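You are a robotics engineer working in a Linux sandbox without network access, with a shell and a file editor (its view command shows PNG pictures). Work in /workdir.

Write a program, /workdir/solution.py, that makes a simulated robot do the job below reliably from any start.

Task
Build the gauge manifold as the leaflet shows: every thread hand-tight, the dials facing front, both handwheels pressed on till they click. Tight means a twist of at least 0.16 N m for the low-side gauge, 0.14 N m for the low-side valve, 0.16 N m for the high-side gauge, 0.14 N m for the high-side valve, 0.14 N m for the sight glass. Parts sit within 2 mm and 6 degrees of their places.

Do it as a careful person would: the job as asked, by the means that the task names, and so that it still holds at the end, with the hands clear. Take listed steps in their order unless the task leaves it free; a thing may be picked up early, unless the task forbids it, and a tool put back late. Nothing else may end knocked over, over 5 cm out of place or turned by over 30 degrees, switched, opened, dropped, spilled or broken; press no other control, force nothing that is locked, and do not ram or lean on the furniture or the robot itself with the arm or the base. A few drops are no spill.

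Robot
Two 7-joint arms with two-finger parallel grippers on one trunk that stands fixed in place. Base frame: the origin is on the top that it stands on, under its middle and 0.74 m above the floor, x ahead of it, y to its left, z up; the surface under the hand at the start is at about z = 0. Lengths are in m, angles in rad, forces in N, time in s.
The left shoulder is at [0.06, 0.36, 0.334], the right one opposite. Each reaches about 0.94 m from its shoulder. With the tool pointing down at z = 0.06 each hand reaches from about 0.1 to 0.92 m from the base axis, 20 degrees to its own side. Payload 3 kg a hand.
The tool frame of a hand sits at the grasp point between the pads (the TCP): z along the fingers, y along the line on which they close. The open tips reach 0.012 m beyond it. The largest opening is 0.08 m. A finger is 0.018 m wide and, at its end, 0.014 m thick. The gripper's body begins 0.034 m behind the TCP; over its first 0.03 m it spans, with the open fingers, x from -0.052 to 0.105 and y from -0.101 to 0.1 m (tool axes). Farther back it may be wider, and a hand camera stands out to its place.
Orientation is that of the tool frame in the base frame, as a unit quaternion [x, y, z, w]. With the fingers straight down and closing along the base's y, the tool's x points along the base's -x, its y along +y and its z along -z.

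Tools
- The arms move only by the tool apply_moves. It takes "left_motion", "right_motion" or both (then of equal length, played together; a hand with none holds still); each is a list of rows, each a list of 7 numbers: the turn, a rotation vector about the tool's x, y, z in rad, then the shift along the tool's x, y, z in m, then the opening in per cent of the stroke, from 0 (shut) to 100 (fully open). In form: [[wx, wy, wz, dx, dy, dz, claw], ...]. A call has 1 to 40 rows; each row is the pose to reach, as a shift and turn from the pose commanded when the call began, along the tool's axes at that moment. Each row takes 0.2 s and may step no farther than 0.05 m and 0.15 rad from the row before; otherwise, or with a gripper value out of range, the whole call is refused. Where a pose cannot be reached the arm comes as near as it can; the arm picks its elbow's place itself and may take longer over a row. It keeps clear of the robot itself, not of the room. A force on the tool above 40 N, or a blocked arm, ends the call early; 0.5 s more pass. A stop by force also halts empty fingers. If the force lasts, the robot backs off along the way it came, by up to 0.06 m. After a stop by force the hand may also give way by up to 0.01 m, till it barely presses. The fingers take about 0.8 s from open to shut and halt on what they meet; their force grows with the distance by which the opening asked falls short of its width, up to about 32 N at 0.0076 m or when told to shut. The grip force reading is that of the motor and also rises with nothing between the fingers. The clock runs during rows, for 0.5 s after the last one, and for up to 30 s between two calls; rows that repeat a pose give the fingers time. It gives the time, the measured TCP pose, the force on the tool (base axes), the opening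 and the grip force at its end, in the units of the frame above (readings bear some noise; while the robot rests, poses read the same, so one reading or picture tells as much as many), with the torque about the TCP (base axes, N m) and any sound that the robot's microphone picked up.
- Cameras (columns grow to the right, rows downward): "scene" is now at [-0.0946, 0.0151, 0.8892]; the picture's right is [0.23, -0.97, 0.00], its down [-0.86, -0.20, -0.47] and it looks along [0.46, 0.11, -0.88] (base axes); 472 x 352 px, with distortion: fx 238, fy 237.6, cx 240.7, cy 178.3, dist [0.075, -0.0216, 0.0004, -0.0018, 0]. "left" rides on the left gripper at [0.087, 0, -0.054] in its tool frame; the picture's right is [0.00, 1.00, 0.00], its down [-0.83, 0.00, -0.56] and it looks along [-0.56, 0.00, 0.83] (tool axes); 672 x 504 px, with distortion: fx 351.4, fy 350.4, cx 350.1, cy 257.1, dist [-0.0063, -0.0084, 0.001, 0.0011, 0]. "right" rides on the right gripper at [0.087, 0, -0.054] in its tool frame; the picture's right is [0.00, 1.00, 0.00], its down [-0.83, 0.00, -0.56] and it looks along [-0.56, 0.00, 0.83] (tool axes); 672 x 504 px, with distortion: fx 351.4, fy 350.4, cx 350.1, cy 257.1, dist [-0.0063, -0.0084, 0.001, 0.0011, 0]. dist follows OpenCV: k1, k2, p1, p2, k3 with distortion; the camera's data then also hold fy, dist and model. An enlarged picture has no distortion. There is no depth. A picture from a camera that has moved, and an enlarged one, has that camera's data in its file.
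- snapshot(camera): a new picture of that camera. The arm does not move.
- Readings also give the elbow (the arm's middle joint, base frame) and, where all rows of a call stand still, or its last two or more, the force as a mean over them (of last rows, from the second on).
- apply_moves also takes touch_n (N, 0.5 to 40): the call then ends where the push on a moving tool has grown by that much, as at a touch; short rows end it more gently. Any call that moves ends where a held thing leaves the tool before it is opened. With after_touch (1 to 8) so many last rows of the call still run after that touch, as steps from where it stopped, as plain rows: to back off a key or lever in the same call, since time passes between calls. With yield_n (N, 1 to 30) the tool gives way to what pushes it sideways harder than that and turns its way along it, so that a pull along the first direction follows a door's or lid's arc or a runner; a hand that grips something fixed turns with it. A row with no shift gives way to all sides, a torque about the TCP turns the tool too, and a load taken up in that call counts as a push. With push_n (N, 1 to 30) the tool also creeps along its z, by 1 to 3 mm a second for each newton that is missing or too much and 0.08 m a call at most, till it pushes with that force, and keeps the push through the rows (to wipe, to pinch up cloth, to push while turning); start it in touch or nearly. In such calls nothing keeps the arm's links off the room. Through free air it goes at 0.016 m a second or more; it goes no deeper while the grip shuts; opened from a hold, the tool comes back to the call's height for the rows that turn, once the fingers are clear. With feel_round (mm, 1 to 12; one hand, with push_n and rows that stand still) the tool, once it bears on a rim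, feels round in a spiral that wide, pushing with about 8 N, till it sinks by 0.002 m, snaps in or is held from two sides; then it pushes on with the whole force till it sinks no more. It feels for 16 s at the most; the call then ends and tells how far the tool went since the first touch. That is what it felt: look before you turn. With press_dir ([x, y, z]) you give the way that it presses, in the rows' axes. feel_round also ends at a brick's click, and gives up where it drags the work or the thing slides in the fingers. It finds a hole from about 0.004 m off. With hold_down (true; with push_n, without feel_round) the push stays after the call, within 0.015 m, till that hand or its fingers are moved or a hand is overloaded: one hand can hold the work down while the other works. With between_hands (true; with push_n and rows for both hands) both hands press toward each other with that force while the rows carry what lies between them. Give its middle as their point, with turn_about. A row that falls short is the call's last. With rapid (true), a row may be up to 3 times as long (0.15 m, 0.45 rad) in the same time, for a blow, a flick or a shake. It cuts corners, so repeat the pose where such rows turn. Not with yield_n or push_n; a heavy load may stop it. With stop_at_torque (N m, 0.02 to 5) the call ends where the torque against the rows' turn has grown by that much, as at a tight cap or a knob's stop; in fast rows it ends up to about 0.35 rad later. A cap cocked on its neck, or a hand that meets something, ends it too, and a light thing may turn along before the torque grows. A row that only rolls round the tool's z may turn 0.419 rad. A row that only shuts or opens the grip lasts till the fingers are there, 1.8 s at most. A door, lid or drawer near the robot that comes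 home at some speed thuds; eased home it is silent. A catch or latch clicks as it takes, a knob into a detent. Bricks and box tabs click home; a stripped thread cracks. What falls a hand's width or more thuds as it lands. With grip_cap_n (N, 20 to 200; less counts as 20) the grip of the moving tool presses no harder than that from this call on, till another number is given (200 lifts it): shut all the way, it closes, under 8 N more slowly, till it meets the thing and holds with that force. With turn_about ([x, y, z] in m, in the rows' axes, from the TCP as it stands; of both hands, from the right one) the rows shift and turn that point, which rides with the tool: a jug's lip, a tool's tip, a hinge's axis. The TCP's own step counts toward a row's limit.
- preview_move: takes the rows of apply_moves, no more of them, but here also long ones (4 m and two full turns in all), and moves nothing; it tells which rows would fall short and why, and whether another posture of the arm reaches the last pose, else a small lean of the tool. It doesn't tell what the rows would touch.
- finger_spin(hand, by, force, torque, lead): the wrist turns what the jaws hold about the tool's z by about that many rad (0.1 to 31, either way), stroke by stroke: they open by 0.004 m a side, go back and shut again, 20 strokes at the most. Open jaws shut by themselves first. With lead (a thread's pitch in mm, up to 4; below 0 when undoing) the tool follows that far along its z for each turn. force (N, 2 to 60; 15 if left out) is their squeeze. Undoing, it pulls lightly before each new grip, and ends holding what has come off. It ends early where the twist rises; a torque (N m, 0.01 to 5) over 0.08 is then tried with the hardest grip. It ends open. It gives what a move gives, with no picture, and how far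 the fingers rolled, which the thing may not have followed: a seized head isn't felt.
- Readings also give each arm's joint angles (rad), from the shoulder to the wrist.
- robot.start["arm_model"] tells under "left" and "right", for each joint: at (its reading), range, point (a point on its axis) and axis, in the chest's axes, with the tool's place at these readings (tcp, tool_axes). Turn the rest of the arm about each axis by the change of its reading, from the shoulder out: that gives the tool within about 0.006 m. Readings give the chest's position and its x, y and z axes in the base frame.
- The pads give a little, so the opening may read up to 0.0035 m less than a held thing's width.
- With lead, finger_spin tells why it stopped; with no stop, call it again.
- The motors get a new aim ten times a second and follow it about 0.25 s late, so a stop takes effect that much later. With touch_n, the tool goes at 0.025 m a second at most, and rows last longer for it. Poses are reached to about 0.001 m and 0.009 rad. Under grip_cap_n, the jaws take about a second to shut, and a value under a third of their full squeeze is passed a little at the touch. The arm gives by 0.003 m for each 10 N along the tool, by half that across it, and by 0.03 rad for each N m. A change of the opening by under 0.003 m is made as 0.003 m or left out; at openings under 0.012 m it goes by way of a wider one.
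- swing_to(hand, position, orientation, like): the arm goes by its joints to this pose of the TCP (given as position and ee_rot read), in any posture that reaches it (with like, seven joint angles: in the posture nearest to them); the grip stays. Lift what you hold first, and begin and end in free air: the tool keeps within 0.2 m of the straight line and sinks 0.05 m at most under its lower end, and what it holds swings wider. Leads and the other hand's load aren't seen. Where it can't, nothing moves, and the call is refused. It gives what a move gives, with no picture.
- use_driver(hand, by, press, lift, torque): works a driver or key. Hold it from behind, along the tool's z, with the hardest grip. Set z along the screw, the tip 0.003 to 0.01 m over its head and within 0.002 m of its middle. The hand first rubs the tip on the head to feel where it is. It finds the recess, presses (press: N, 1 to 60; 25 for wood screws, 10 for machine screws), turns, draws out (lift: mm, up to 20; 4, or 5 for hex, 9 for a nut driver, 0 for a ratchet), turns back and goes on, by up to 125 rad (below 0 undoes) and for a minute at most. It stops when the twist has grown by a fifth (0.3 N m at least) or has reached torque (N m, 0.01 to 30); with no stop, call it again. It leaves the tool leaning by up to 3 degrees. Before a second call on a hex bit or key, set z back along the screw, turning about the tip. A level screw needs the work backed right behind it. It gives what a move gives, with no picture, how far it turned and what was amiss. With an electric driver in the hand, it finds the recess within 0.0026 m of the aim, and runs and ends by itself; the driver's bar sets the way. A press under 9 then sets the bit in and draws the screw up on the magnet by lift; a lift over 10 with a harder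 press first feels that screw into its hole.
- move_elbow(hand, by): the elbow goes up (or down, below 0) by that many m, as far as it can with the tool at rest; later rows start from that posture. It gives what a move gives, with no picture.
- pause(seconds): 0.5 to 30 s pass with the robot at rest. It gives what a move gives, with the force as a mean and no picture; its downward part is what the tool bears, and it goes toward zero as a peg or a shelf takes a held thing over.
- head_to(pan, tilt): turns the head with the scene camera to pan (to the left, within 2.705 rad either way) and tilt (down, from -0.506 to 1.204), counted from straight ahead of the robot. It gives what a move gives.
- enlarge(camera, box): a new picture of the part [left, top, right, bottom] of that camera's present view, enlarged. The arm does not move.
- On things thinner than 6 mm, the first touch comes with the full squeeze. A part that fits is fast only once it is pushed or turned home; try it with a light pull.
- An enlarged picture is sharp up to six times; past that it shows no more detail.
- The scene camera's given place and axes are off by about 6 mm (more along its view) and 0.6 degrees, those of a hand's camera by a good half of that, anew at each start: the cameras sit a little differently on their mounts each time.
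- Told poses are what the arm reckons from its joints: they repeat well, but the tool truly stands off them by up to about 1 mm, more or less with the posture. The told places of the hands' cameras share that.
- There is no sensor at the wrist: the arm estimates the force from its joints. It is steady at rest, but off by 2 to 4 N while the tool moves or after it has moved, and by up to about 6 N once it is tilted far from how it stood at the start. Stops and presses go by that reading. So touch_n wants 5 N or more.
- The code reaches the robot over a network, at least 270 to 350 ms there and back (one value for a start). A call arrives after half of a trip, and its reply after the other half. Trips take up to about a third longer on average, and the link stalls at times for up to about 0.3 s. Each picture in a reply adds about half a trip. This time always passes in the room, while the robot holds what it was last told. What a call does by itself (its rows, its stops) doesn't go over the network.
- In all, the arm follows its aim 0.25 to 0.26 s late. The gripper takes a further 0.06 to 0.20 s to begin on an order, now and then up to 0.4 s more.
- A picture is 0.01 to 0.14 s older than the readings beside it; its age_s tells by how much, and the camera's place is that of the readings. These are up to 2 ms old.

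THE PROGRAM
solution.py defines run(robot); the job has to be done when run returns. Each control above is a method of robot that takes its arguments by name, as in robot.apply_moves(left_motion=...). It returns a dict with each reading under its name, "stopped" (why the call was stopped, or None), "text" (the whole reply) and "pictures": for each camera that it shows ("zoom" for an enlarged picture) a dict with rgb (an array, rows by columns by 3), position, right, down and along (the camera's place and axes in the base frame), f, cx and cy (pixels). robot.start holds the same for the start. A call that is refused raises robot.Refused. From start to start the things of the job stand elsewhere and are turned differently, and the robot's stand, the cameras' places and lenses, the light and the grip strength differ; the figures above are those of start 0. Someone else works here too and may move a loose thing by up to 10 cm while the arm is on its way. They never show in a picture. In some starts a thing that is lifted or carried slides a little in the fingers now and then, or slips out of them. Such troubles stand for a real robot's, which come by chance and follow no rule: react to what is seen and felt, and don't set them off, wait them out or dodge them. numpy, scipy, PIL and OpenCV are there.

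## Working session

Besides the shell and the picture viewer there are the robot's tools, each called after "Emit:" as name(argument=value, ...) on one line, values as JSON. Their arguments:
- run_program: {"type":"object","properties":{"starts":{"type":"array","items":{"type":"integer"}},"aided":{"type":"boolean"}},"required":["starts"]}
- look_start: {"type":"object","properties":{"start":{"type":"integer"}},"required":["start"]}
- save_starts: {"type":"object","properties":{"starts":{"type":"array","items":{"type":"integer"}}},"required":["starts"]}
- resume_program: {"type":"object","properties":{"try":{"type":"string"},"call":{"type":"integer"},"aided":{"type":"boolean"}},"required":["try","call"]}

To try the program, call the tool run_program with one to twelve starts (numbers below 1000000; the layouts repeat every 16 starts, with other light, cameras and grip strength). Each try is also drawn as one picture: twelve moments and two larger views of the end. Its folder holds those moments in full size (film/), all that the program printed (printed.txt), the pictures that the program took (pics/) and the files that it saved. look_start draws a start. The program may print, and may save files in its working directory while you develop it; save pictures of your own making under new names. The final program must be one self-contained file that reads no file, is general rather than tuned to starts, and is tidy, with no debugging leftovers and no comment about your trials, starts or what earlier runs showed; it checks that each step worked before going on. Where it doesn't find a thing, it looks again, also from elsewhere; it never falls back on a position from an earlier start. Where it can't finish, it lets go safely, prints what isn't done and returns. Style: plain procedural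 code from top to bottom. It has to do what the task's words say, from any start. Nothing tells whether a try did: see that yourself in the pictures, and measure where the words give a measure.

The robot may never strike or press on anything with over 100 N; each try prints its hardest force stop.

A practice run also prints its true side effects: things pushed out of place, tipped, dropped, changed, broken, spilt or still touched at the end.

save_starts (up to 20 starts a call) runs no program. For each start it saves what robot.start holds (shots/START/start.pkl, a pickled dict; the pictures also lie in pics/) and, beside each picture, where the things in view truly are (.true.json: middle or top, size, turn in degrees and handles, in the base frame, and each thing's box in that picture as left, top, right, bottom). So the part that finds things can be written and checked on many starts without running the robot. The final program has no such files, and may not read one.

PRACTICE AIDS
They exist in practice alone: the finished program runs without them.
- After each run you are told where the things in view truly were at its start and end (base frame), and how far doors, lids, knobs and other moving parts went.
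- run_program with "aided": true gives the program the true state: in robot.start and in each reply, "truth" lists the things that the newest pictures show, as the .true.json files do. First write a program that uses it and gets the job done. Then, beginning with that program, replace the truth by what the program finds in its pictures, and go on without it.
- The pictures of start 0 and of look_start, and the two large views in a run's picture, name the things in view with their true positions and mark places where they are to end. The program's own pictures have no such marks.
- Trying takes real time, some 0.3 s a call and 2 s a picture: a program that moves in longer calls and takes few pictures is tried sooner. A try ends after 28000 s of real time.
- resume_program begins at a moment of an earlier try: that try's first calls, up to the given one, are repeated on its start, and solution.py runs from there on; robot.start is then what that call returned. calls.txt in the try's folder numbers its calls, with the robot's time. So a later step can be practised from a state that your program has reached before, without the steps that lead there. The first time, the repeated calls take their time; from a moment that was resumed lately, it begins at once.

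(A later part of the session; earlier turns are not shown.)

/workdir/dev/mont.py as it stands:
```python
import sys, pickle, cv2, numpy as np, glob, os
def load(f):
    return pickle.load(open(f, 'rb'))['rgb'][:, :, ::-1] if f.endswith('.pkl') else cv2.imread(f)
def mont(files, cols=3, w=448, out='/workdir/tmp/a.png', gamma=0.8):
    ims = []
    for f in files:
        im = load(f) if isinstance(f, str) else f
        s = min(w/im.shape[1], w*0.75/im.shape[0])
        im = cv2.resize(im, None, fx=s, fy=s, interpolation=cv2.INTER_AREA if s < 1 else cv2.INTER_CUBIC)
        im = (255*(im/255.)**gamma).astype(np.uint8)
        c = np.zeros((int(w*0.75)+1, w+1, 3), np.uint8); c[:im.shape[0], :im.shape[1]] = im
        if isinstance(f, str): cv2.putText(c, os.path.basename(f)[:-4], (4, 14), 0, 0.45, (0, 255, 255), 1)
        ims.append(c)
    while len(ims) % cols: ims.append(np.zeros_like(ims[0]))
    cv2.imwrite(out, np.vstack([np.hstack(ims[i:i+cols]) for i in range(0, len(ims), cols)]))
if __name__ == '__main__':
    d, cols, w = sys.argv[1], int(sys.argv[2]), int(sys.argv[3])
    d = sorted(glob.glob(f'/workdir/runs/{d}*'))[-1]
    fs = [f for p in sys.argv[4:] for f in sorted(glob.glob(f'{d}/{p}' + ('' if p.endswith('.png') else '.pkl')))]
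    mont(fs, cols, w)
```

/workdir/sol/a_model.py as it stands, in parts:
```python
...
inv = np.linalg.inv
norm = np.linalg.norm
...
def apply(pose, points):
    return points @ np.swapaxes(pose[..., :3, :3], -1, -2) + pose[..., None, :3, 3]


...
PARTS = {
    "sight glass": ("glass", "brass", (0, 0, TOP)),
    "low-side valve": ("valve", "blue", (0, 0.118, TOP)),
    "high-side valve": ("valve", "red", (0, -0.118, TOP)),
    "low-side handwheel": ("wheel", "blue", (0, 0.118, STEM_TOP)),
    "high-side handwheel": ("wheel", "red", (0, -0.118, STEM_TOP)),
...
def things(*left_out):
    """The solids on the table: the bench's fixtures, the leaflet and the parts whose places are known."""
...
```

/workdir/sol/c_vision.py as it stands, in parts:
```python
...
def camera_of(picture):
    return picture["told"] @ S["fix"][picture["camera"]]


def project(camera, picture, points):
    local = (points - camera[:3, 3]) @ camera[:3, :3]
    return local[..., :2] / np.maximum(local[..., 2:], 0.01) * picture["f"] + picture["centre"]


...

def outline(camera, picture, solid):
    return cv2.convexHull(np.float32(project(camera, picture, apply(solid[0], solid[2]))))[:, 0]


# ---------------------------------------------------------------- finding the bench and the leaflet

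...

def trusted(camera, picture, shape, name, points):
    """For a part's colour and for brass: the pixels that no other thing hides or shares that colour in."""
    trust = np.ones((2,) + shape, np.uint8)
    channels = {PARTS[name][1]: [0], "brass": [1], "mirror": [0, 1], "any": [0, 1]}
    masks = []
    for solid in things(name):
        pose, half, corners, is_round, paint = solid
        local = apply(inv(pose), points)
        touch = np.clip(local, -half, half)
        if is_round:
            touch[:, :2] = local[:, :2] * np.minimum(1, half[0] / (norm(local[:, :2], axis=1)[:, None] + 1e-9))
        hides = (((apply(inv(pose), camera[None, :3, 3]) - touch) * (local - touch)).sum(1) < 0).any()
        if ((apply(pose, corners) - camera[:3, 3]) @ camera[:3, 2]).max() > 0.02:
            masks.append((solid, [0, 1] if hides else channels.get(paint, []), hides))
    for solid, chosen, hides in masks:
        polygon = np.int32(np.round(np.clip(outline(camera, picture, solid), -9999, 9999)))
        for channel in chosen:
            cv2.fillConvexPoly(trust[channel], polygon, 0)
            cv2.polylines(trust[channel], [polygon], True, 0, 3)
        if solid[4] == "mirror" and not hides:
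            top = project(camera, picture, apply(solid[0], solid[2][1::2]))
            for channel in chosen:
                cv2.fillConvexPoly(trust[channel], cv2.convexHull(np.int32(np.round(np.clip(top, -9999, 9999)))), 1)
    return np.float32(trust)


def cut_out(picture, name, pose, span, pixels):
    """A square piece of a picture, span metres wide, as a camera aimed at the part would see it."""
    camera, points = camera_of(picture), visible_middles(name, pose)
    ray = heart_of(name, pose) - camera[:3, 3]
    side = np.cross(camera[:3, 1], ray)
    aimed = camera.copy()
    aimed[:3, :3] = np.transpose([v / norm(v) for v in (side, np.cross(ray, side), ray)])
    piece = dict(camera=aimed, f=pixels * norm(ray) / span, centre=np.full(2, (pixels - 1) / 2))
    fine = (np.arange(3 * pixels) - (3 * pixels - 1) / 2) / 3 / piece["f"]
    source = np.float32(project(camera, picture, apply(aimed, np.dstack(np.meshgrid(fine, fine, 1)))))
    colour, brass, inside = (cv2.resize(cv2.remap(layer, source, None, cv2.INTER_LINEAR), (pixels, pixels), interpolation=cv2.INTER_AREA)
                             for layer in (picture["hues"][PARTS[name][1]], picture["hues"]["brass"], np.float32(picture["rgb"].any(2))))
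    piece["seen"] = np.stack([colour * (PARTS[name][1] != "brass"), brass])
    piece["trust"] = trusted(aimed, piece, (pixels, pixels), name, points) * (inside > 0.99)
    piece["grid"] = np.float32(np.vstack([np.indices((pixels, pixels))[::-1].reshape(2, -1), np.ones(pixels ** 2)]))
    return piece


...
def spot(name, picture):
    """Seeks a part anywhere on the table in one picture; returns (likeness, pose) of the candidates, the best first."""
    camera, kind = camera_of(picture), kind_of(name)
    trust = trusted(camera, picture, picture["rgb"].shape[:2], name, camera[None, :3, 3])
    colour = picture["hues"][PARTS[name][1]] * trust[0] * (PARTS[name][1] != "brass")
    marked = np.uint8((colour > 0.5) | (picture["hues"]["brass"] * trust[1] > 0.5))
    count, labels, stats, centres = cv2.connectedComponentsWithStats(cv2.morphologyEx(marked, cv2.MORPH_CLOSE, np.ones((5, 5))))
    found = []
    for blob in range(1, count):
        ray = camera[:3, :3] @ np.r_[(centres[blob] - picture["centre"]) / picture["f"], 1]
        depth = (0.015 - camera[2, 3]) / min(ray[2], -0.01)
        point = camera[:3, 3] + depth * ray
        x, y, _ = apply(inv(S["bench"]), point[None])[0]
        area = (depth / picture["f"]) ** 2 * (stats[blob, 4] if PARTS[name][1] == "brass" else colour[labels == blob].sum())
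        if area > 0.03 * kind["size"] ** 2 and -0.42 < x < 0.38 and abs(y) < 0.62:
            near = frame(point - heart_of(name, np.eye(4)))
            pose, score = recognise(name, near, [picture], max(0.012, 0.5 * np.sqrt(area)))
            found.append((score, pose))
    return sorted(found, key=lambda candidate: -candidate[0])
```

```bash
cd /workdir && cat sol/f_task.py; cat dev/hooks.py dev/build.sh dev/pr.sh dev/off.py dev/t1.py
```

```text
# ---------------------------------------------------------------- handling the parts

def holds(hand, across):
    return across - 0.007 < width(hand) < across + 0.004


def pick_up(name, job):
    hand, grip = job["hand"], job["grip"]
    park(other(hand))
    set_opening(hand, grip["opening"])
    travel(hand, job["pick"])
    before = S["at"][name]
    picture = photograph(hand, around(heart_of(name, before), kind_of(name)["size"] / 2 + 0.012))
    pose, scores = refine(name, before, [picture] + S["views"][name], [0.002] * 3 + [0.05] * 3)
    if scores[0] < 0.72:
        raise Setback("it is no longer where it was")
    goal = frame(middle_of(name, pose) - middle_of(name, before)) @ levelled(name, before) @ grip["pose"]
    if not move(hand, goal, touch_n=8):
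        raise Setback("the hand met something on its way to it")
    set_opening(hand, 0)
    if not holds(hand, grip["across"]):
        S["opening"][hand] = grip["opening"]
        raise Setback("the fingers did not close on it as they should")
    in_hand = inv(tool(hand)) @ goal @ inv(grip["pose"])
    in_hand = along(Y, -middle_of(name, in_hand)[1]) @ in_hand
    S["held"] = dict(name=name, hand=hand, pose=in_hand, grip=grip)
    del S["at"][name], S["views"][name]
    if not move(hand, along(Z, 0.02) @ goal, touch_n=15) or not move(hand, LIFT @ goal):
        raise Setback("it could not be lifted")
    check_hold()


def check_hold():
    held = S["held"]
    if not holds(held["hand"], held["grip"]["across"]):
        raise Setback("it slipped out of the fingers")


def measure_hold():
    """Finds how the part sits in the fingers now."""
    held = S["held"]
    check_hold()
    hand = tool(held["hand"])
    pose, score, _ = glance(held["hand"], held["name"], hand @ held["pose"], [0.0015, 0.0003, 0.002, 0.01, 0.08, 0.01], hand[:3, :3])
    if score > 0.7:
        held["pose"] = inv(hand) @ pose
        held["grip"] = dict(held["grip"], pose=inv(held["pose"]))
    return score > 0.7


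def tool_for(goal):
    """The tool pose that brings the held part to the goal; a round part may have any turn about its axis."""
    held = S["held"]
    if PARTS[held["name"]][0] != "gauge":
        goal = goal @ about(Z, yaw_of(inv(goal) @ tool(held["hand"]) @ held["pose"]))
    return goal @ inv(held["pose"])


def lower_into(goal, depth):
    """Lowers the held part into its hole, feeling round for it if it bears on the rim."""
    held = S["held"]
    hand, sink, end = held["hand"], kind_of(held["name"])["sink"], tool_for(goal)
    mouth = goal[2, 3] + depth
    move(hand, along(Z, depth + 0.004) @ end, touch_n=8)
    move(hand, along(Z, depth - sink - 0.001) @ end, touch_n=6)
    check_hold()
    if mouth - (tool(hand) @ held["pose"])[2, 3] < 0.45 * sink:
        play(hand, np.zeros((10, 6)), push_n=8, feel_round=4, press_dir=-tool(hand)[2, :3])
        check_hold()
    return mouth - (tool(hand) @ held["pose"])[2, 3] > 0.45 * sink


def put_down(job):
    """Takes the held part to its place, lets go and backs away; returns the part's pose."""
    held, hand, goal = S["held"], job["hand"], job["goal"]
    travel(hand, job["put"])
    if job["depth"] is None:
        measure_hold()
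        move(hand, along(Z, -0.002) @ tool_for(goal), touch_n=6)
    else:
        for _ in range(3):
            if not measure_hold():
                raise Setback("it sits badly in the fingers")
            if clearance(along(Z, 0.002) @ tool_for(goal), hand_balls(held["grip"]["opening"]), obstacles()) < 0:
                raise Setback("it has shifted too far in the fingers")
            if lower_into(goal, job["depth"]):
                break
            move(hand, ABOVE @ tool(hand))
        else:
            raise Setback("it would not go in")
    pose = tool(hand) @ held["pose"]
    if job["depth"] is not None:
        pose = goal @ frame((job["depth"] - kind_of(held["name"])["sink"]) * Z, np.radians(yaw_of(inv(goal) @ pose)) * Z)
    set_opening(hand, held["grip"]["opening"])
    S["held"], S["at"][held["name"]], S["turned"][held["name"]] = None, pose, 0
    move(hand, tool(hand) @ HOVER)
    return pose


def make_way(name, places):
    """Moves a part that can't be taken straight to its place to a handier spot, or else moves a neighbour away."""
    start, spots = S["at"][name], places_on_table(name)
    for _ in range(6):
        job = plan(name, start, spots)
        if job is None:
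            break
        if tilt_of(job["goal"]) < tilt_of(start) - 25 or plan(name, job["goal"], places):
            pick_up(name, job)
            put_down(job)
            return
        alike = (norm(spots["poses"][:, :3, 3] - job["goal"][:3, 3], axis=1) < 0.06) & (spots["poses"][:, :3, 2] @ job["goal"][:3, 2] > 0.7)
        spots["costs"][alike] = np.inf
    ends = np.vstack([heart_of(name, start), places["poses"][:, :3, 3]])
    distances = {part: norm(heart_of(part, pose) - ends, axis=1).min() for part, pose in S["at"].items() if part != name and part not in S["done"]}
    for part in sorted(distances, key=distances.get):
        pose = S["at"].pop(part)
        helps = distances[part] < 0.18 and (plan(name, start, places) or plan(name, start, spots))
        S["at"][part] = pose
        if helps:
            locate(part)
            job = plan(part, S["at"][part], places_on_table(part))
            if job:
                pick_up(part, job)
                put_down(job)
                return
    raise Setback("no grip was found for it")


def bring(name, mouths, yaws=range(0, 360, 15), lean=72):
    """Stands the part in one of these holes."""
    for _ in range(5):
        locate(name)
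        if any(stands_in(name, mouth) for mouth in mouths):
            return
        places = places_in(name, mouths, yaws, lean)
        job = plan(name, S["at"][name], places)
        if job is None:
            make_way(name, places)
        else:
            pick_up(name, job)
            confirm(job["hand"], name, put_down(job))
    raise Setback("it did not stay in its hole")


def come_over(name, height, opening, sweeps):
    """Brings a hand straight over the part's place; returns the hand, the tool's pose at that height and its sweep."""
    hand, posture, goal, sweep = plan_over(name, height, opening, sweeps)
    park(other(hand))
    set_opening(hand, opening)
    travel(hand, posture)
    return hand, goal, sweep


def screw_in(name):
    """Turns a part that stands in its hole clockwise, stroke by stroke, till it is tight."""
    kind = PARTS[name][0]
    height, opening, across, sweeps, period = {"glass": (0.0605, 0.042, 0.028, (180, 120, 60), PI / 3),
                                               "valve": (0.062, 0.038, 0.024, (180, 120, 60), PI / 3),
                                               "gauge": (0.117, 0.08, 0.026, (180,), PI)}[kind]
    hand, goal, sweep = come_over(name, height, opening, sweeps)
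    if not move(hand, goal, touch_n=8):
        raise Setback("the hand met something on its way down")
    move(hand, goal)
    flats = 0 if kind == "glass" else np.radians(yaw_of(inv(goal) @ S["at"][name] @ about(Y, 180)) + 90)
    at, tight, full = 0, False, 2 * PI * kind_of(name)["turns"]
    while not tight and S["turned"][name] < full + 2 * PI:
        at += roll(hand, (flats + 0.15) % period - 0.15 - at)
        set_opening(hand, 0)
        if not holds(hand, across):
            S["opening"][hand] = opening
            raise Setback("the fingers did not close on it as they should")
        left, start = full - S["turned"][name], at
        if kind != "gauge" and left < 1.9:
            before = tool(hand)
            tight = "torque asked" in str(call("finger_spin", hand=hand, by=PI / 3, force=25, torque=0.22, lead=1)["stopped"])
            at += np.radians(yaw_of(inv(before) @ tool(hand)))
            S["turned"][name] += PI / 3
        else:
            brisk = min(sweep - at, left - (0.6 if kind == "gauge" else 1.5))
            if brisk > 0.05:
                at += roll(hand, brisk, stop_at_torque=0.5)
            if kind == "gauge" and sweep - at > 0.05 and left - (at - start) < 0.7:
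                at += roll(hand, min(sweep - at, 1.1), 0.03, stop_at_torque=0.3)
                tight = "torque" in str(S["reply"]["stopped"]) and left - (at - start) < 0.1
            S["turned"][name] += at - start
        flats = at
        set_opening(hand, opening)
    pose = mouth_of(name) @ along(Z, kind_of(name)["seat"] - TOP)
    pose = pose @ about(Z, yaw_of(inv(pose) @ tool(hand) @ about(Y, 180)) + 90)
    if kind == "gauge" and abs(yaw_of(pose)) > 90:
        pose = pose @ about(Z, 180)
    move(hand, tool(hand) @ HOVER)
    confirm(hand, name, pose)
    if not tight:
        raise Setback("it did not get tight")


def press_on(name):
    """Presses a handwheel that sits on its stem home with the fingertips."""
    top = kind_of(name)["seat"] + 0.016 + 0.012
    hand, goal, _ = come_over(name, top + 0.002, 0, (0,))
    move(hand, along(Z, -0.004) @ goal, touch_n=6)
    if not S["clicked"]:
        play(hand, np.zeros((15, 6)), push_n=30)
    move(hand, goal @ HOVER)
    confirm(hand, name, mouth_of(name) @ along(Z, kind_of(name)["seat"] - STEM_TOP))
    if not S["clicked"]:
        raise Setback("it did not click")


def rack(name):
    """Stands a gauge in one of the racks, out of the way and ready to be taken from above."""
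    bring(name, [S["bench"] @ frame(mouth) for mouth in GAUGE_RACKS])


def install(name):
    """Puts one part in its place, fastens it and checks how it sits."""
    kind, mouth = PARTS[name][0], mouth_of(name)
    locate(name)
    if not stands_in(name, mouth):
        if kind == "gauge":
            rack(name)
        S["clicked"] = False
        bring(name, [mouth], *{"gauge": ([0], 12), "wheel": (range(0, 360, 15), 50)}.get(kind, ()))
    S["turned"].setdefault(name, 0)
    press_on(name) if kind == "wheel" else screw_in(name)
    pose = inv(S["bench"]) @ S["at"][name]
    if not stands_in(name, mouth) or abs(pose[2, 3] - kind_of(name)["seat"]) > 0.002 or kind == "gauge" and abs(yaw_of(pose)) > 6:
        raise Setback("it does not sit as it should")
    S["done"].add(name)


def recover():
    """After a setback: backs the hands away from whatever they are near, and sets down what one of them holds."""
    held = S["held"]
    if held and width(held["hand"]) < 0.004:
        S["held"] = held = None
    for hand in set(HANDS) - S["parked"]:
        if not held:
            set_opening(hand, max(S["opening"][hand], 0.036))
        if clearance(tool(hand), hand_balls(width(hand)), obstacles()) < 0.025:
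            move(hand, ABOVE @ tool(hand) if held else tool(hand) @ HOVER, touch_n=15)
    if held:
        held["grip"] = dict(held["grip"], across=width(held["hand"]), opening=min(width(held["hand"]) + 0.016, 0.08))
        job = plan(held["name"], None, places_on_table(held["name"]))
        if job is None:
            raise Setback("there is nowhere to set it down")
        put_down(job)


def persist(step, *names, tries=8):
    """Tries a step till it works out; tells whether it did."""
    for attempt in range(tries):
        S["doubt"] = 0.4 * attempt
        try:
            if attempt:
                recover()
            step(*names)
            return True
        except Setback as setback:
            print(*names, "-", setback)
            for name in names:
                S["views"].pop(name, None)
    return False


def run(robot):
    start = robot.start
    S.clear()
    S.update(robot=robot, reply=start, lens=start["pictures"], at={}, views={}, turned={}, done=set(), parked=set(),
             held=None, clicked=False, doubt=0, dice=np.random.default_rng(0), opening=dict.fromkeys(HANDS, 0.08))
    S["arm"] = {hand: read_arm(hand) for hand in HANDS}
    S["mount"] = {hand: inv(tool(hand)) @ camera_in(S["lens"][hand]) for hand in HANDS}
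    S["fix"] = dict.fromkeys(S["lens"], np.eye(4))
    S["grips"] = {kind: make_grips(kind) for kind in KINDS}

    if persist(set_up, tries=3):
        for name in PARTS:
            if PARTS[name][0] == "gauge":
                persist(rack, name, tries=3)
        for name in PARTS:
            if not persist(install, name):
                break
    persist(recover, tries=2)
    for hand in HANDS:
        persist(park, hand, tries=2)
    missing = [name for name in PARTS if name not in S["done"]]
    print("Not done: " + ", ".join(missing) if missing else "The gauge manifold is built.")


# ======== development hooks ========
import pickle as _pk, time as _tm, sys as _sys
np.set_printoptions(precision=4, suppress=True, linewidth=170)
_D = dict(n=0, pics=0, truth={}, cpu=0)
def _log(*a): print(f"[{S['reply']['time_s']:.0f}s #{_D['n']}]", *a)
_call = call
def call(control, **k):
    _D['n'] += 1
    try: r = _call(control, **k)
    except Setback: _D['n'] -= 1; raise
    for t in r.get('truth') or []: _D['truth'][t['name']] = t
    heard = [l for l in r['text'].splitlines() if 'heard' in l]
    if r.get('stopped') or heard or 'feel_round' in k:
        h = k.get('hand') or ('left' if 'left_motion' in k else 'right')
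        _log('  stop', control, {a: b for a, b in k.items() if a in ('touch_n', 'push_n', 'feel_round', 'stop_at_torque')}, str(r['stopped']).split(':')[-1][:60], heard, 'z', r[h+'_position'][2], 'w', r[h+'_gripper_width'], 'F', r[h+'_wrist_force'])
    return r
_photo = photograph
def photograph(*a, **k):
    p = _photo(*a, **k); _D['pics'] += 1; p['id'] = _D['pics']; p['truth'] = dict(_D['truth'])
    st = {k: S.get(k) for k in ('bench', 'leaflet', 'at', 'fix', 'held', 'done', 'mount')}
    _pk.dump(dict({k: v for k, v in p.items() if k != 'hues'}, state=st, tools={h: tool(h) for h in HANDS}), open(f"p{_D['pics']:03d}.pkl", 'wb'))
    return p
def _err(name, pose):
    t = _D['truth'].get(name); s = f"at {heart_of(name, pose)} tilt {tilt_of(pose):.0f}"
    return s + (f" ERR {((heart_of(name, pose) - t['centre'])*1000).round(1)} ttilt {t['tilt']} tyaw {t['yaw']}" if t else '') + f" yaw {yaw_of(pose):.0f}"
def _wrap(fn, say):
    def w(*a, **k):
        t = _tm.process_time(); r = fn(*a, **k); m = say(r, *a)
        if m is not None: _log(fn.__name__, m, f'cpu {_tm.process_time()-t:.1f}')
        return r
    globals()[fn.__name__] = w
_wrap(align_cameras, lambda r, p: f"misfit {r:.2f} bench {S['bench'][:3,3]} yaw {yaw_of(S['bench']):.2f} " + ' '.join(f"{c} {(np.r_[f[:3,3], turn_of(f)]*1000).round(1)}" for c, f in S['fix'].items()))
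_wrap(find_leaflet, lambda r, p: 'None' if r is None else f"{r[:3,3]} {yaw_of(r):.1f}")
_wrap(take_stock, lambda r, p: f"p{p['id']}" + ''.join(f"\n      {n} {_err(n, q)}" for n, q in S['at'].items() if n not in S['views']))
_wrap(look_closely, lambda r, n, near: f"{n} {r} p{_D['pics']} scores {np.round(_D['sc'],2)} " + _err(n, _D['po']))
_wrap(glance, lambda r, h, n, *a: f"{n} p{_D['pics']} {r[1]:.2f} " + _err(n, r[0]) + f" moved {((heart_of(n, r[0])-heart_of(n, a[0]))*1000).round(1)}")
_wrap(plan, lambda r, n, s, p: f"{n} None" if r is None else f"{n} {r['hand']} cost {r['cost']:.1f} lean {180-tilt_of((levelled(n,s) if s is not None else r['goal']) @ r['grip']['pose']):.0f}/{180-tilt_of(r['goal'] @ r['grip']['pose']):.0f} across {r['grip']['across']} open {r['grip']['opening']:.3f} gc {r['grip']['cost']:.1f} goal {r['goal'][:3,3]}")
_wrap(plan_over, lambda r, n, *a: f"{n} {r[0]} sweep {np.degrees(r[3]):.0f}")
_wrap(pick_up, lambda r, n, j: f"{n} p{_D['pics']} scores {np.round(_D['sc'],2)} w {width(j['hand'])}")
_wrap(lower_into, lambda r, g, d: f"{r} depth {g[2,3]+d-(tool(S['held']['hand']) @ S['held']['pose'])[2,3]:.4f} off {(((tool(S['held']['hand']) @ S['held']['pose'])[:2,3]-g[:2,3])*1000).round(1)}")
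_wrap(screw_in, lambda r, n: f"{n} turned {S['turned'][n]/2/PI:.2f}")
_wrap(install, lambda r, n: f"{n} DONE")
_refine = refine
def refine(*a, **k):
    r = _refine(*a, **k); _D['po'], _D['sc'] = r; return r
#!/bin/bash
cd /workdir; cat sol/[a-f]_*.py > solution.py
if [ "$1" != final ]; then cat dev/hooks.py >> solution.py; for f in "$@"; do cat dev/$f >> solution.py; done; fi
python -c "import ast;ast.parse(open('solution.py').read())"; wc -l solution.py
#!/bin/bash
# pr.sh RUN : shortened log
d=$(ls -d /workdir/runs/${1}* | tail -1); sed 's/the force on the tool changed by as much as was asked; the/touch/; s/the torque grew by the amount asked; the commanded pose is/torque/; s/apply_moves //; s/ cpu 0\.[0-9]//; s/-side//; s/ \[\] / /' $d/printed.txt | cut -c1-${2:-190}
"""offline access to the solution's functions with a saved picture's state"""
import glob, pickle, sys, time
exec(''.join(open(f).read() for f in sorted(glob.glob('/workdir/sol/[a-f]_*.py'))))
sys.path.insert(0,'/workdir/dev')
from mont import mont
np.set_printoptions(precision=4, suppress=True, linewidth=170)
def rd(run): return sorted(glob.glob(f'/workdir/runs/{run}*'))[-1]
def P(run,i,state=True):
    p=pickle.load(open(f'{rd(run)}/p{i:03d}.pkl','rb')); p['hues']=hues_in(p['rgb'])
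    if state: S.update({k:v for k,v in p['state'].items() if v is not None}); S['held']=p['state']['held']; S['views']={}
    return p
def over(p,name=None,pose=None,k=1):
    im=np.ascontiguousarray(p['rgb'][:,:,::-1]).copy()
    for n,q in ([(name,pose)] if name else S['at'].items()):
        for s in placed(q,kind_of(n)['shape']): cv2.polylines(im,[np.int32(outline(camera_of(p),p,s)*8)],True,(0,255,0),k,cv2.LINE_AA,3)
    return im
def pieceim(pc,name,pose):
    m=draw(pc,name,pose,floor_under(name,pose)); out=[]
    for c in (0,1): out.append(np.dstack([1-pc['trust'][c],m[c],pc['seen'][c]]))
    return cv2.resize((np.hstack(out)*255).astype(np.uint8),None,fx=3,fy=3,interpolation=cv2.INTER_NEAREST)
def arms(k=0):
    st=pickle.load(open(f'/workdir/shots/{k}/start.pkl','rb'));S['reply']=st;S['arm']={h:read_arm(h) for h in HANDS}
    S.update(doubt=0,dice=np.random.default_rng(0),parked=set(HANDS),grips={k:make_grips(k) for k in KINDS})
exec(open('/workdir/dev/off.py').read())
p=P('020',10); S['at']={}
ims=[]
for n in PARTS:
    t=time.time(); f=spot(n,p); print(n,[(round(float(s),2),heart_of(n,q).round(3)) for s,q in f],round(time.time()-t,1))
take_stock(p); print(S['at'].keys())
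ims=[over(p),(np.dstack([p['hues'][k] for k in ('blue','brass','red')])*255).astype(np.uint8)]
ims+=[P('020',i)['rgb'][:,:,::-1] for i in (38,54)]
mont(ims,2,800)
```

```bash
cd /workdir && python - <<'EOF'
import re
s=open('sol/c_vision.py').read()
old=s[s.index('def outline('):s.index('# ---------------------------------------------------------------- finding the bench')]
new='''def outline(camera, picture, points):
    """The convex hull, in pixels, of a solid's corners; what lies behind the camera is cut off."""
    depth = (points - camera[:3, 3]) @ camera[:3, 2] - 0.03
    ahead, behind = depth > 0, depth <= 0
    share = depth[ahead, None] / (depth[ahead, None] - depth[behind])
    cuts = points[ahead, None] + share[..., None] * (points[behind] - points[ahead, None])
    pixels = project(camera, picture, np.vstack([points[ahead], cuts.reshape(-1, 3)]))
    return cv2.convexHull(np.int32(np.round(pixels))) if len(pixels) else np.full((1, 1, 2), -9)


'''
s=s.replace(old,new)
old=s[s.index('def trusted('):s.index('def cut_out(')]
new='''def trusted(camera, picture, shape, name, points):
    """For a part's colour and for brass: how far each pixel counts, as other things may hide it or share that colour."""
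    trust = np.ones((2,) + shape, np.float32)
    for pose, half, corners, is_round, paint in things(name):
        local = apply(inv(pose), points)
        touch = np.clip(local, -half, half)
        if is_round:
            touch[:, :2] = local[:, :2] * np.minimum(1, half[0] / (norm(local[:, :2], axis=1)[:, None] + 1e-9))
        hides = (((apply(inv(pose), camera[None, :3, 3]) - touch) * (local - touch)).sum(1) < 0).any()
        weights = [0, 0] if hides else {PARTS[name][1]: [0, 1], "brass": [1, 0], "mirror": [0.3, 0.3], "any": [0.3, 0.3]}.get(paint)
        if weights:
            mask, polygon = np.zeros(shape, np.uint8), outline(camera, picture, apply(pose, corners))
            cv2.fillConvexPoly(mask, polygon, 1)
            cv2.polylines(mask, [polygon], True, 1, 3)
            if paint == "mirror" and not hides:
                cv2.fillConvexPoly(mask, outline(camera, picture, apply(pose, corners[1::2])), 0)
            trust[:, mask > 0] = np.minimum(trust[:, mask > 0], np.float32(weights)[:, None])
    return trust


'''
s=s.replace(old,new)
s=s.replace('''    trust = trusted(camera, picture, picture["rgb"].shape[:2], name, camera[None, :3, 3])
''','''    trust = trusted(camera, picture, picture["rgb"].shape[:2], name, camera[None, :3, 3]) == 1
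''')
open('sol/c_vision.py','w').write(s)
s=open('dev/off.py').read()
s=s.replace("np.int32(outline(camera_of(p),p,s)*8)","cv2.convexHull(np.int32(project(camera_of(p),p,apply(s[0],s[2]))*8))")
open('dev/off.py','w').write(s)
EOF
python dev/t1.py
```

```text
sight glass [(0.91, array([ 0.433, -0.031,  0.01 ])), (0.83, array([0.444, 0.166, 0.011])), (0.34, array([0.165, 0.141, 0.012])), (0.26, array([0.254, 0.069, 0.009])), (0.2, array([0.199, 0.136, 0.013])), (0.2, array([0.27 , 0.111, 0.009])), (0.18, array([ 0.411, -0.125,  0.011]))] 1.8
low-side valve [(0.93, array([0.18 , 0.141, 0.01 ])), (0.65, array([0.164, 0.054, 0.02 ])), (0.63, array([0.454, 0.192, 0.01 ]))] 0.7
high-side valve [(0.89, array([0.252, 0.086, 0.01 ])), (0.77, array([ 0.46 , -0.149,  0.011])), (0.67, array([ 0.25 , -0.004,  0.021]))] 0.7
low-side handwheel [(0.91, array([0.175, 0.055, 0.008])), (0.85, array([0.465, 0.211, 0.009])), (0.72, array([0.177, 0.141, 0.017]))] 0.6
high-side handwheel [(0.94, array([ 0.456, -0.124,  0.018])), (0.92, array([ 0.261, -0.005,  0.008])), (0.73, array([0.252, 0.087, 0.017]))] 0.6
low-side gauge [(0.97, array([0.45 , 0.194, 0.013])), (0.54, array([0.161, 0.053, 0.045]))] 0.7
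high-side gauge [(0.93, array([ 0.416, -0.125,  0.045])), (0.54, array([ 0.248, -0.002,  0.045])), (0.42, array([0.245, 0.083, 0.045]))] 1.1
dict_keys(['low-side gauge', 'high-side gauge', 'low-side handwheel', 'high-side handwheel', 'low-side valve', 'high-side valve', 'sight glass'])
```

```bash
cd /workdir && dev/pr.sh 020 170 | awk -F'[[s]' '$2>=860' | head -70
```

```text
high valve - it sits badly in the fingers
high valve - swing_to was refused: it found no way there; nothing moved
high valve - it sits badly in the fingers
high valve - swing_to was refused: it found no way there; nothing moved
high valve - swing_to was refused: it found no way there; nothing moved
[860s #459] glance high valve p70 0.91 at [ 0.3558 -0.0483  0.0566] tilt 4 ERR [ 0.8 -0.3  0.6] ttilt 0 tyaw -166.0 yaw 16 moved [-0.3 -0.3  1.2]
[860s #459] screw_in high valve turned 3.04
[860s #459] install high valve DONE cpu 2.2
[866s #467] take_stock p71
[884s #473] look_closely low handwheel True p74 scores [0.91 0.9 ] at [0.1742 0.0565 0.0073] tilt 1 ERR [-0.8 -0.5 -0.7] ttilt 0 tyaw 66.0 yaw 6
[884s #473] plan low handwheel right cost 1.2 lean 11/10 across 0.037 open 0.052 gc 0.1 goal [0.3537 0.188  0.0704]
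[906s #483] pick_up low handwheel p75 scores [0.92 0.91 0.91] w 0.0378
[909s #486] glance low handwheel p76 0.94 at [0.3532 0.1868 0.1204] tilt 2 ERR [-0.8 -1.2  1.4] ttilt 1 tyaw 106.0 yaw 46 moved [-0.1 -0.5  1.4]
[913s #488]   stop {'touch_n': 6}  touch  z 0.09 w 0.0378 F [0.9, -1.9, 0.7]
[916s #489]   stop {'push_n': 8, 'feel_round': 4}  it sank and bears again, or is held from two sides; the com z 0.083 w 0.0378 F [0.9, -0.6, 2.8]
[916s #489] lower_into True depth 0.0073 off [ 0.9 -0.4]
[920s #492] glance low handwheel p77 0.90 at [0.3546 0.1872 0.0769] tilt 2 ERR [-0.4 -0.8  0.9] ttilt 0 tyaw 106.0 yaw 47 moved [ 0.9 -0.8  2.3]
[920s #492] plan_over low handwheel right sweep 0
[927s #495]   stop {'touch_n': 6}  touch  z 0.0963 w 0.0 F [0.1, -1.2, 1.4]
[931s #496]   stop {'push_n': 30} None ['heard: snap'] z 0.0951 w 0.0 F [-5.8, -14.6, 31.7]
[932s #498] glance low handwheel p78 0.90 at [0.3545 0.1872 0.0755] tilt 1 ERR [-0.5 -0.8  1.5] ttilt 0 tyaw 106.0 yaw 0 moved [ 0.8 -0.8  2. ]
[932s #498] install low handwheel DONE cpu 3.2
[937s #506] take_stock p79
[950s #512] look_closely high handwheel True p82 scores [0.91 0.92] at [ 0.2607 -0.0042  0.0078] tilt 1 ERR [-0.3 -0.2 -0.2] ttilt 0 tyaw -40.0 yaw -9
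[950s #512] plan high handwheel left cost 0.7 lean 11/10 across 0.037 open 0.052 gc 0.1 goal [ 0.3561 -0.048   0.0704]
[967s #519] pick_up high handwheel p83 scores [0.92 0.91 0.91] w 0.0378
[974s #522] glance high handwheel p84 0.91 at [ 0.3555 -0.048   0.1192] tilt 1 ERR [ 0.5 -1.   0.2] ttilt 1 tyaw 90.0 yaw 121 moved [-0.3 -0.2  0.9]
[978s #524]   stop {'touch_n': 6}  touch  z 0.0827 w 0.0378 F [-0.2, -0.3, 3.4]
[978s #524] lower_into True depth 0.0082 off [-0.1 -0.2]
[982s #527] glance high handwheel p85 0.91 at [ 0.3558 -0.0487  0.0776] tilt 1 ERR [ 0.8 -0.7  1.6] ttilt 0 tyaw 91.0 yaw 121 moved [-0.3 -0.7  3.1]
[982s #527] plan_over high handwheel left sweep 0
[989s #530]   stop {'touch_n': 6}  touch  z 0.0964 w 0.0 F [0.8, 1.3, 3.0]
[993s #531]   stop {'push_n': 30} None ['heard: snap'] z 0.0951 w 0.0 F [-6.3, 10.6, 30.2]
[995s #533] glance high handwheel p86 0.90 at [ 0.3565 -0.0488  0.0755] tilt 1 ERR [ 1.5 -0.8  1.5] ttilt 0 tyaw 91.0 yaw 0 moved [ 0.3 -0.8  2. ]
[1003s #538] look_closely high handwheel True p88 scores [0.89 0.9 ] at [ 0.3553 -0.048   0.0748] tilt 3 ERR [0.3 0.  0.8] ttilt 0 tyaw 91.0 yaw -6
[1003s #538] plan_over high handwheel left sweep 0
[1010s #541]   stop {'touch_n': 6}  touch  z 0.0952 w 0.0 F [0.4, 1.2, 4.2]
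[1012s #543] glance high handwheel p89 0.89 at [ 0.3549 -0.048   0.0747] tilt 1 ERR [-0.1  0.   0.7] ttilt 0 tyaw 91.0 yaw -1 moved [-1.2  0.1  1.2]
[1012s #543] install high handwheel DONE
[1012s #543] plan low gauge right cost 0.9 lean 0/0 across 0.026 open 0.044 gc 0.0 goal [0.3544 0.122  0.0394]
[1031s #553] pick_up low gauge p90 scores [0.98 0.94] w 0.0259
[1034s #556] glance low gauge p91 0.97 at [0.3545 0.1224 0.1248] tilt 1 ERR [ 0.5  0.4 -1.2] ttilt 0 tyaw -90.0 yaw 1 moved [-0.  -0.1 -1. ]
[1038s #558]   stop {'touch_n': 6}  touch  z 0.1256 w 0.0259 F [-0.2, -0.7, 2.2]
[1043s #559]   stop {'push_n': 8, 'feel_round': 4}  it sank and bears again, or is held from two sides; the com z 0.119 w 0.0259 F [-0.5, -0.6, 0.0]
[1043s #559] lower_into True depth 0.0076 off [0.4 2. ]
[1046s #562] glance low gauge p92 0.99 at [0.3544 0.122  0.0848] tilt 0 ERR [-0.6  0.  -0.2] ttilt 0 tyaw -90.0 yaw 2 moved [0.  0.  0.3]
[1046s #562] plan_over low gauge right sweep 180
[1117s #594]   stop {'stop_at_torque': 0.3}  torque  z 0.1161 w 0.0259 F [0.7, -1.8, -0.6]
[1120s #597] glance low gauge p93 0.99 at [0.3544 0.122  0.0817] tilt 0 ERR [-0.6  0.  -0.3] ttilt 0 tyaw -90.0 yaw 2 moved [0.  0.  0.3]
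[1120s #597] screw_in low gauge turned 3.01
[1120s #597] install low gauge DONE
[1120s #597] plan high gauge right cost 0.2 lean 10/10 across 0.026 open 0.044 gc 0.0 goal [0.3555 0.018  0.0394]
[1133s #604] pick_up high gauge p94 scores [0.99 0.94 0.92] w 0.0259
[1136s #607] glance high gauge p95 0.98 at [0.3558 0.0181 0.1256] tilt 0 ERR [ 0.8  1.1 -1.4] ttilt 1 tyaw -89.0 yaw 1 moved [ 0.  -0.1 -0.2]
[1140s #609]   stop {'touch_n': 6}  touch  z 0.1182 w 0.0259 F [0.8, -0.1, -0.2]
[1140s #609] lower_into True depth 0.0077 off [ 0.  -0.3]
[1144s #612] glance high gauge p96 0.99 at [0.3554 0.018  0.0846] tilt 0 ERR [ 0.4  0.  -0.4] ttilt 0 tyaw -90.0 yaw 0 moved [-0.   0.   0.1]
[1144s #612] plan_over high gauge right sweep 180
[1216s #644]   stop {'stop_at_torque': 0.3}  torque  z 0.1156 w 0.0259 F [-0.1, -0.8, -1.0]
[1224s #648]   stop {'stop_at_torque': 0.3}  torque  z 0.1155 w 0.0259 F [0.4, -0.6, -0.2]
[1227s #651] glance high gauge p97 0.99 at [0.3555 0.018  0.082 ] tilt 0 ERR [0.5 0.  0. ] ttilt 0 tyaw -90.0 yaw 0 moved [0.  0.1 0.6]
[1227s #651] screw_in high gauge turned 3.00
[1227s #651] install high gauge DONE
```

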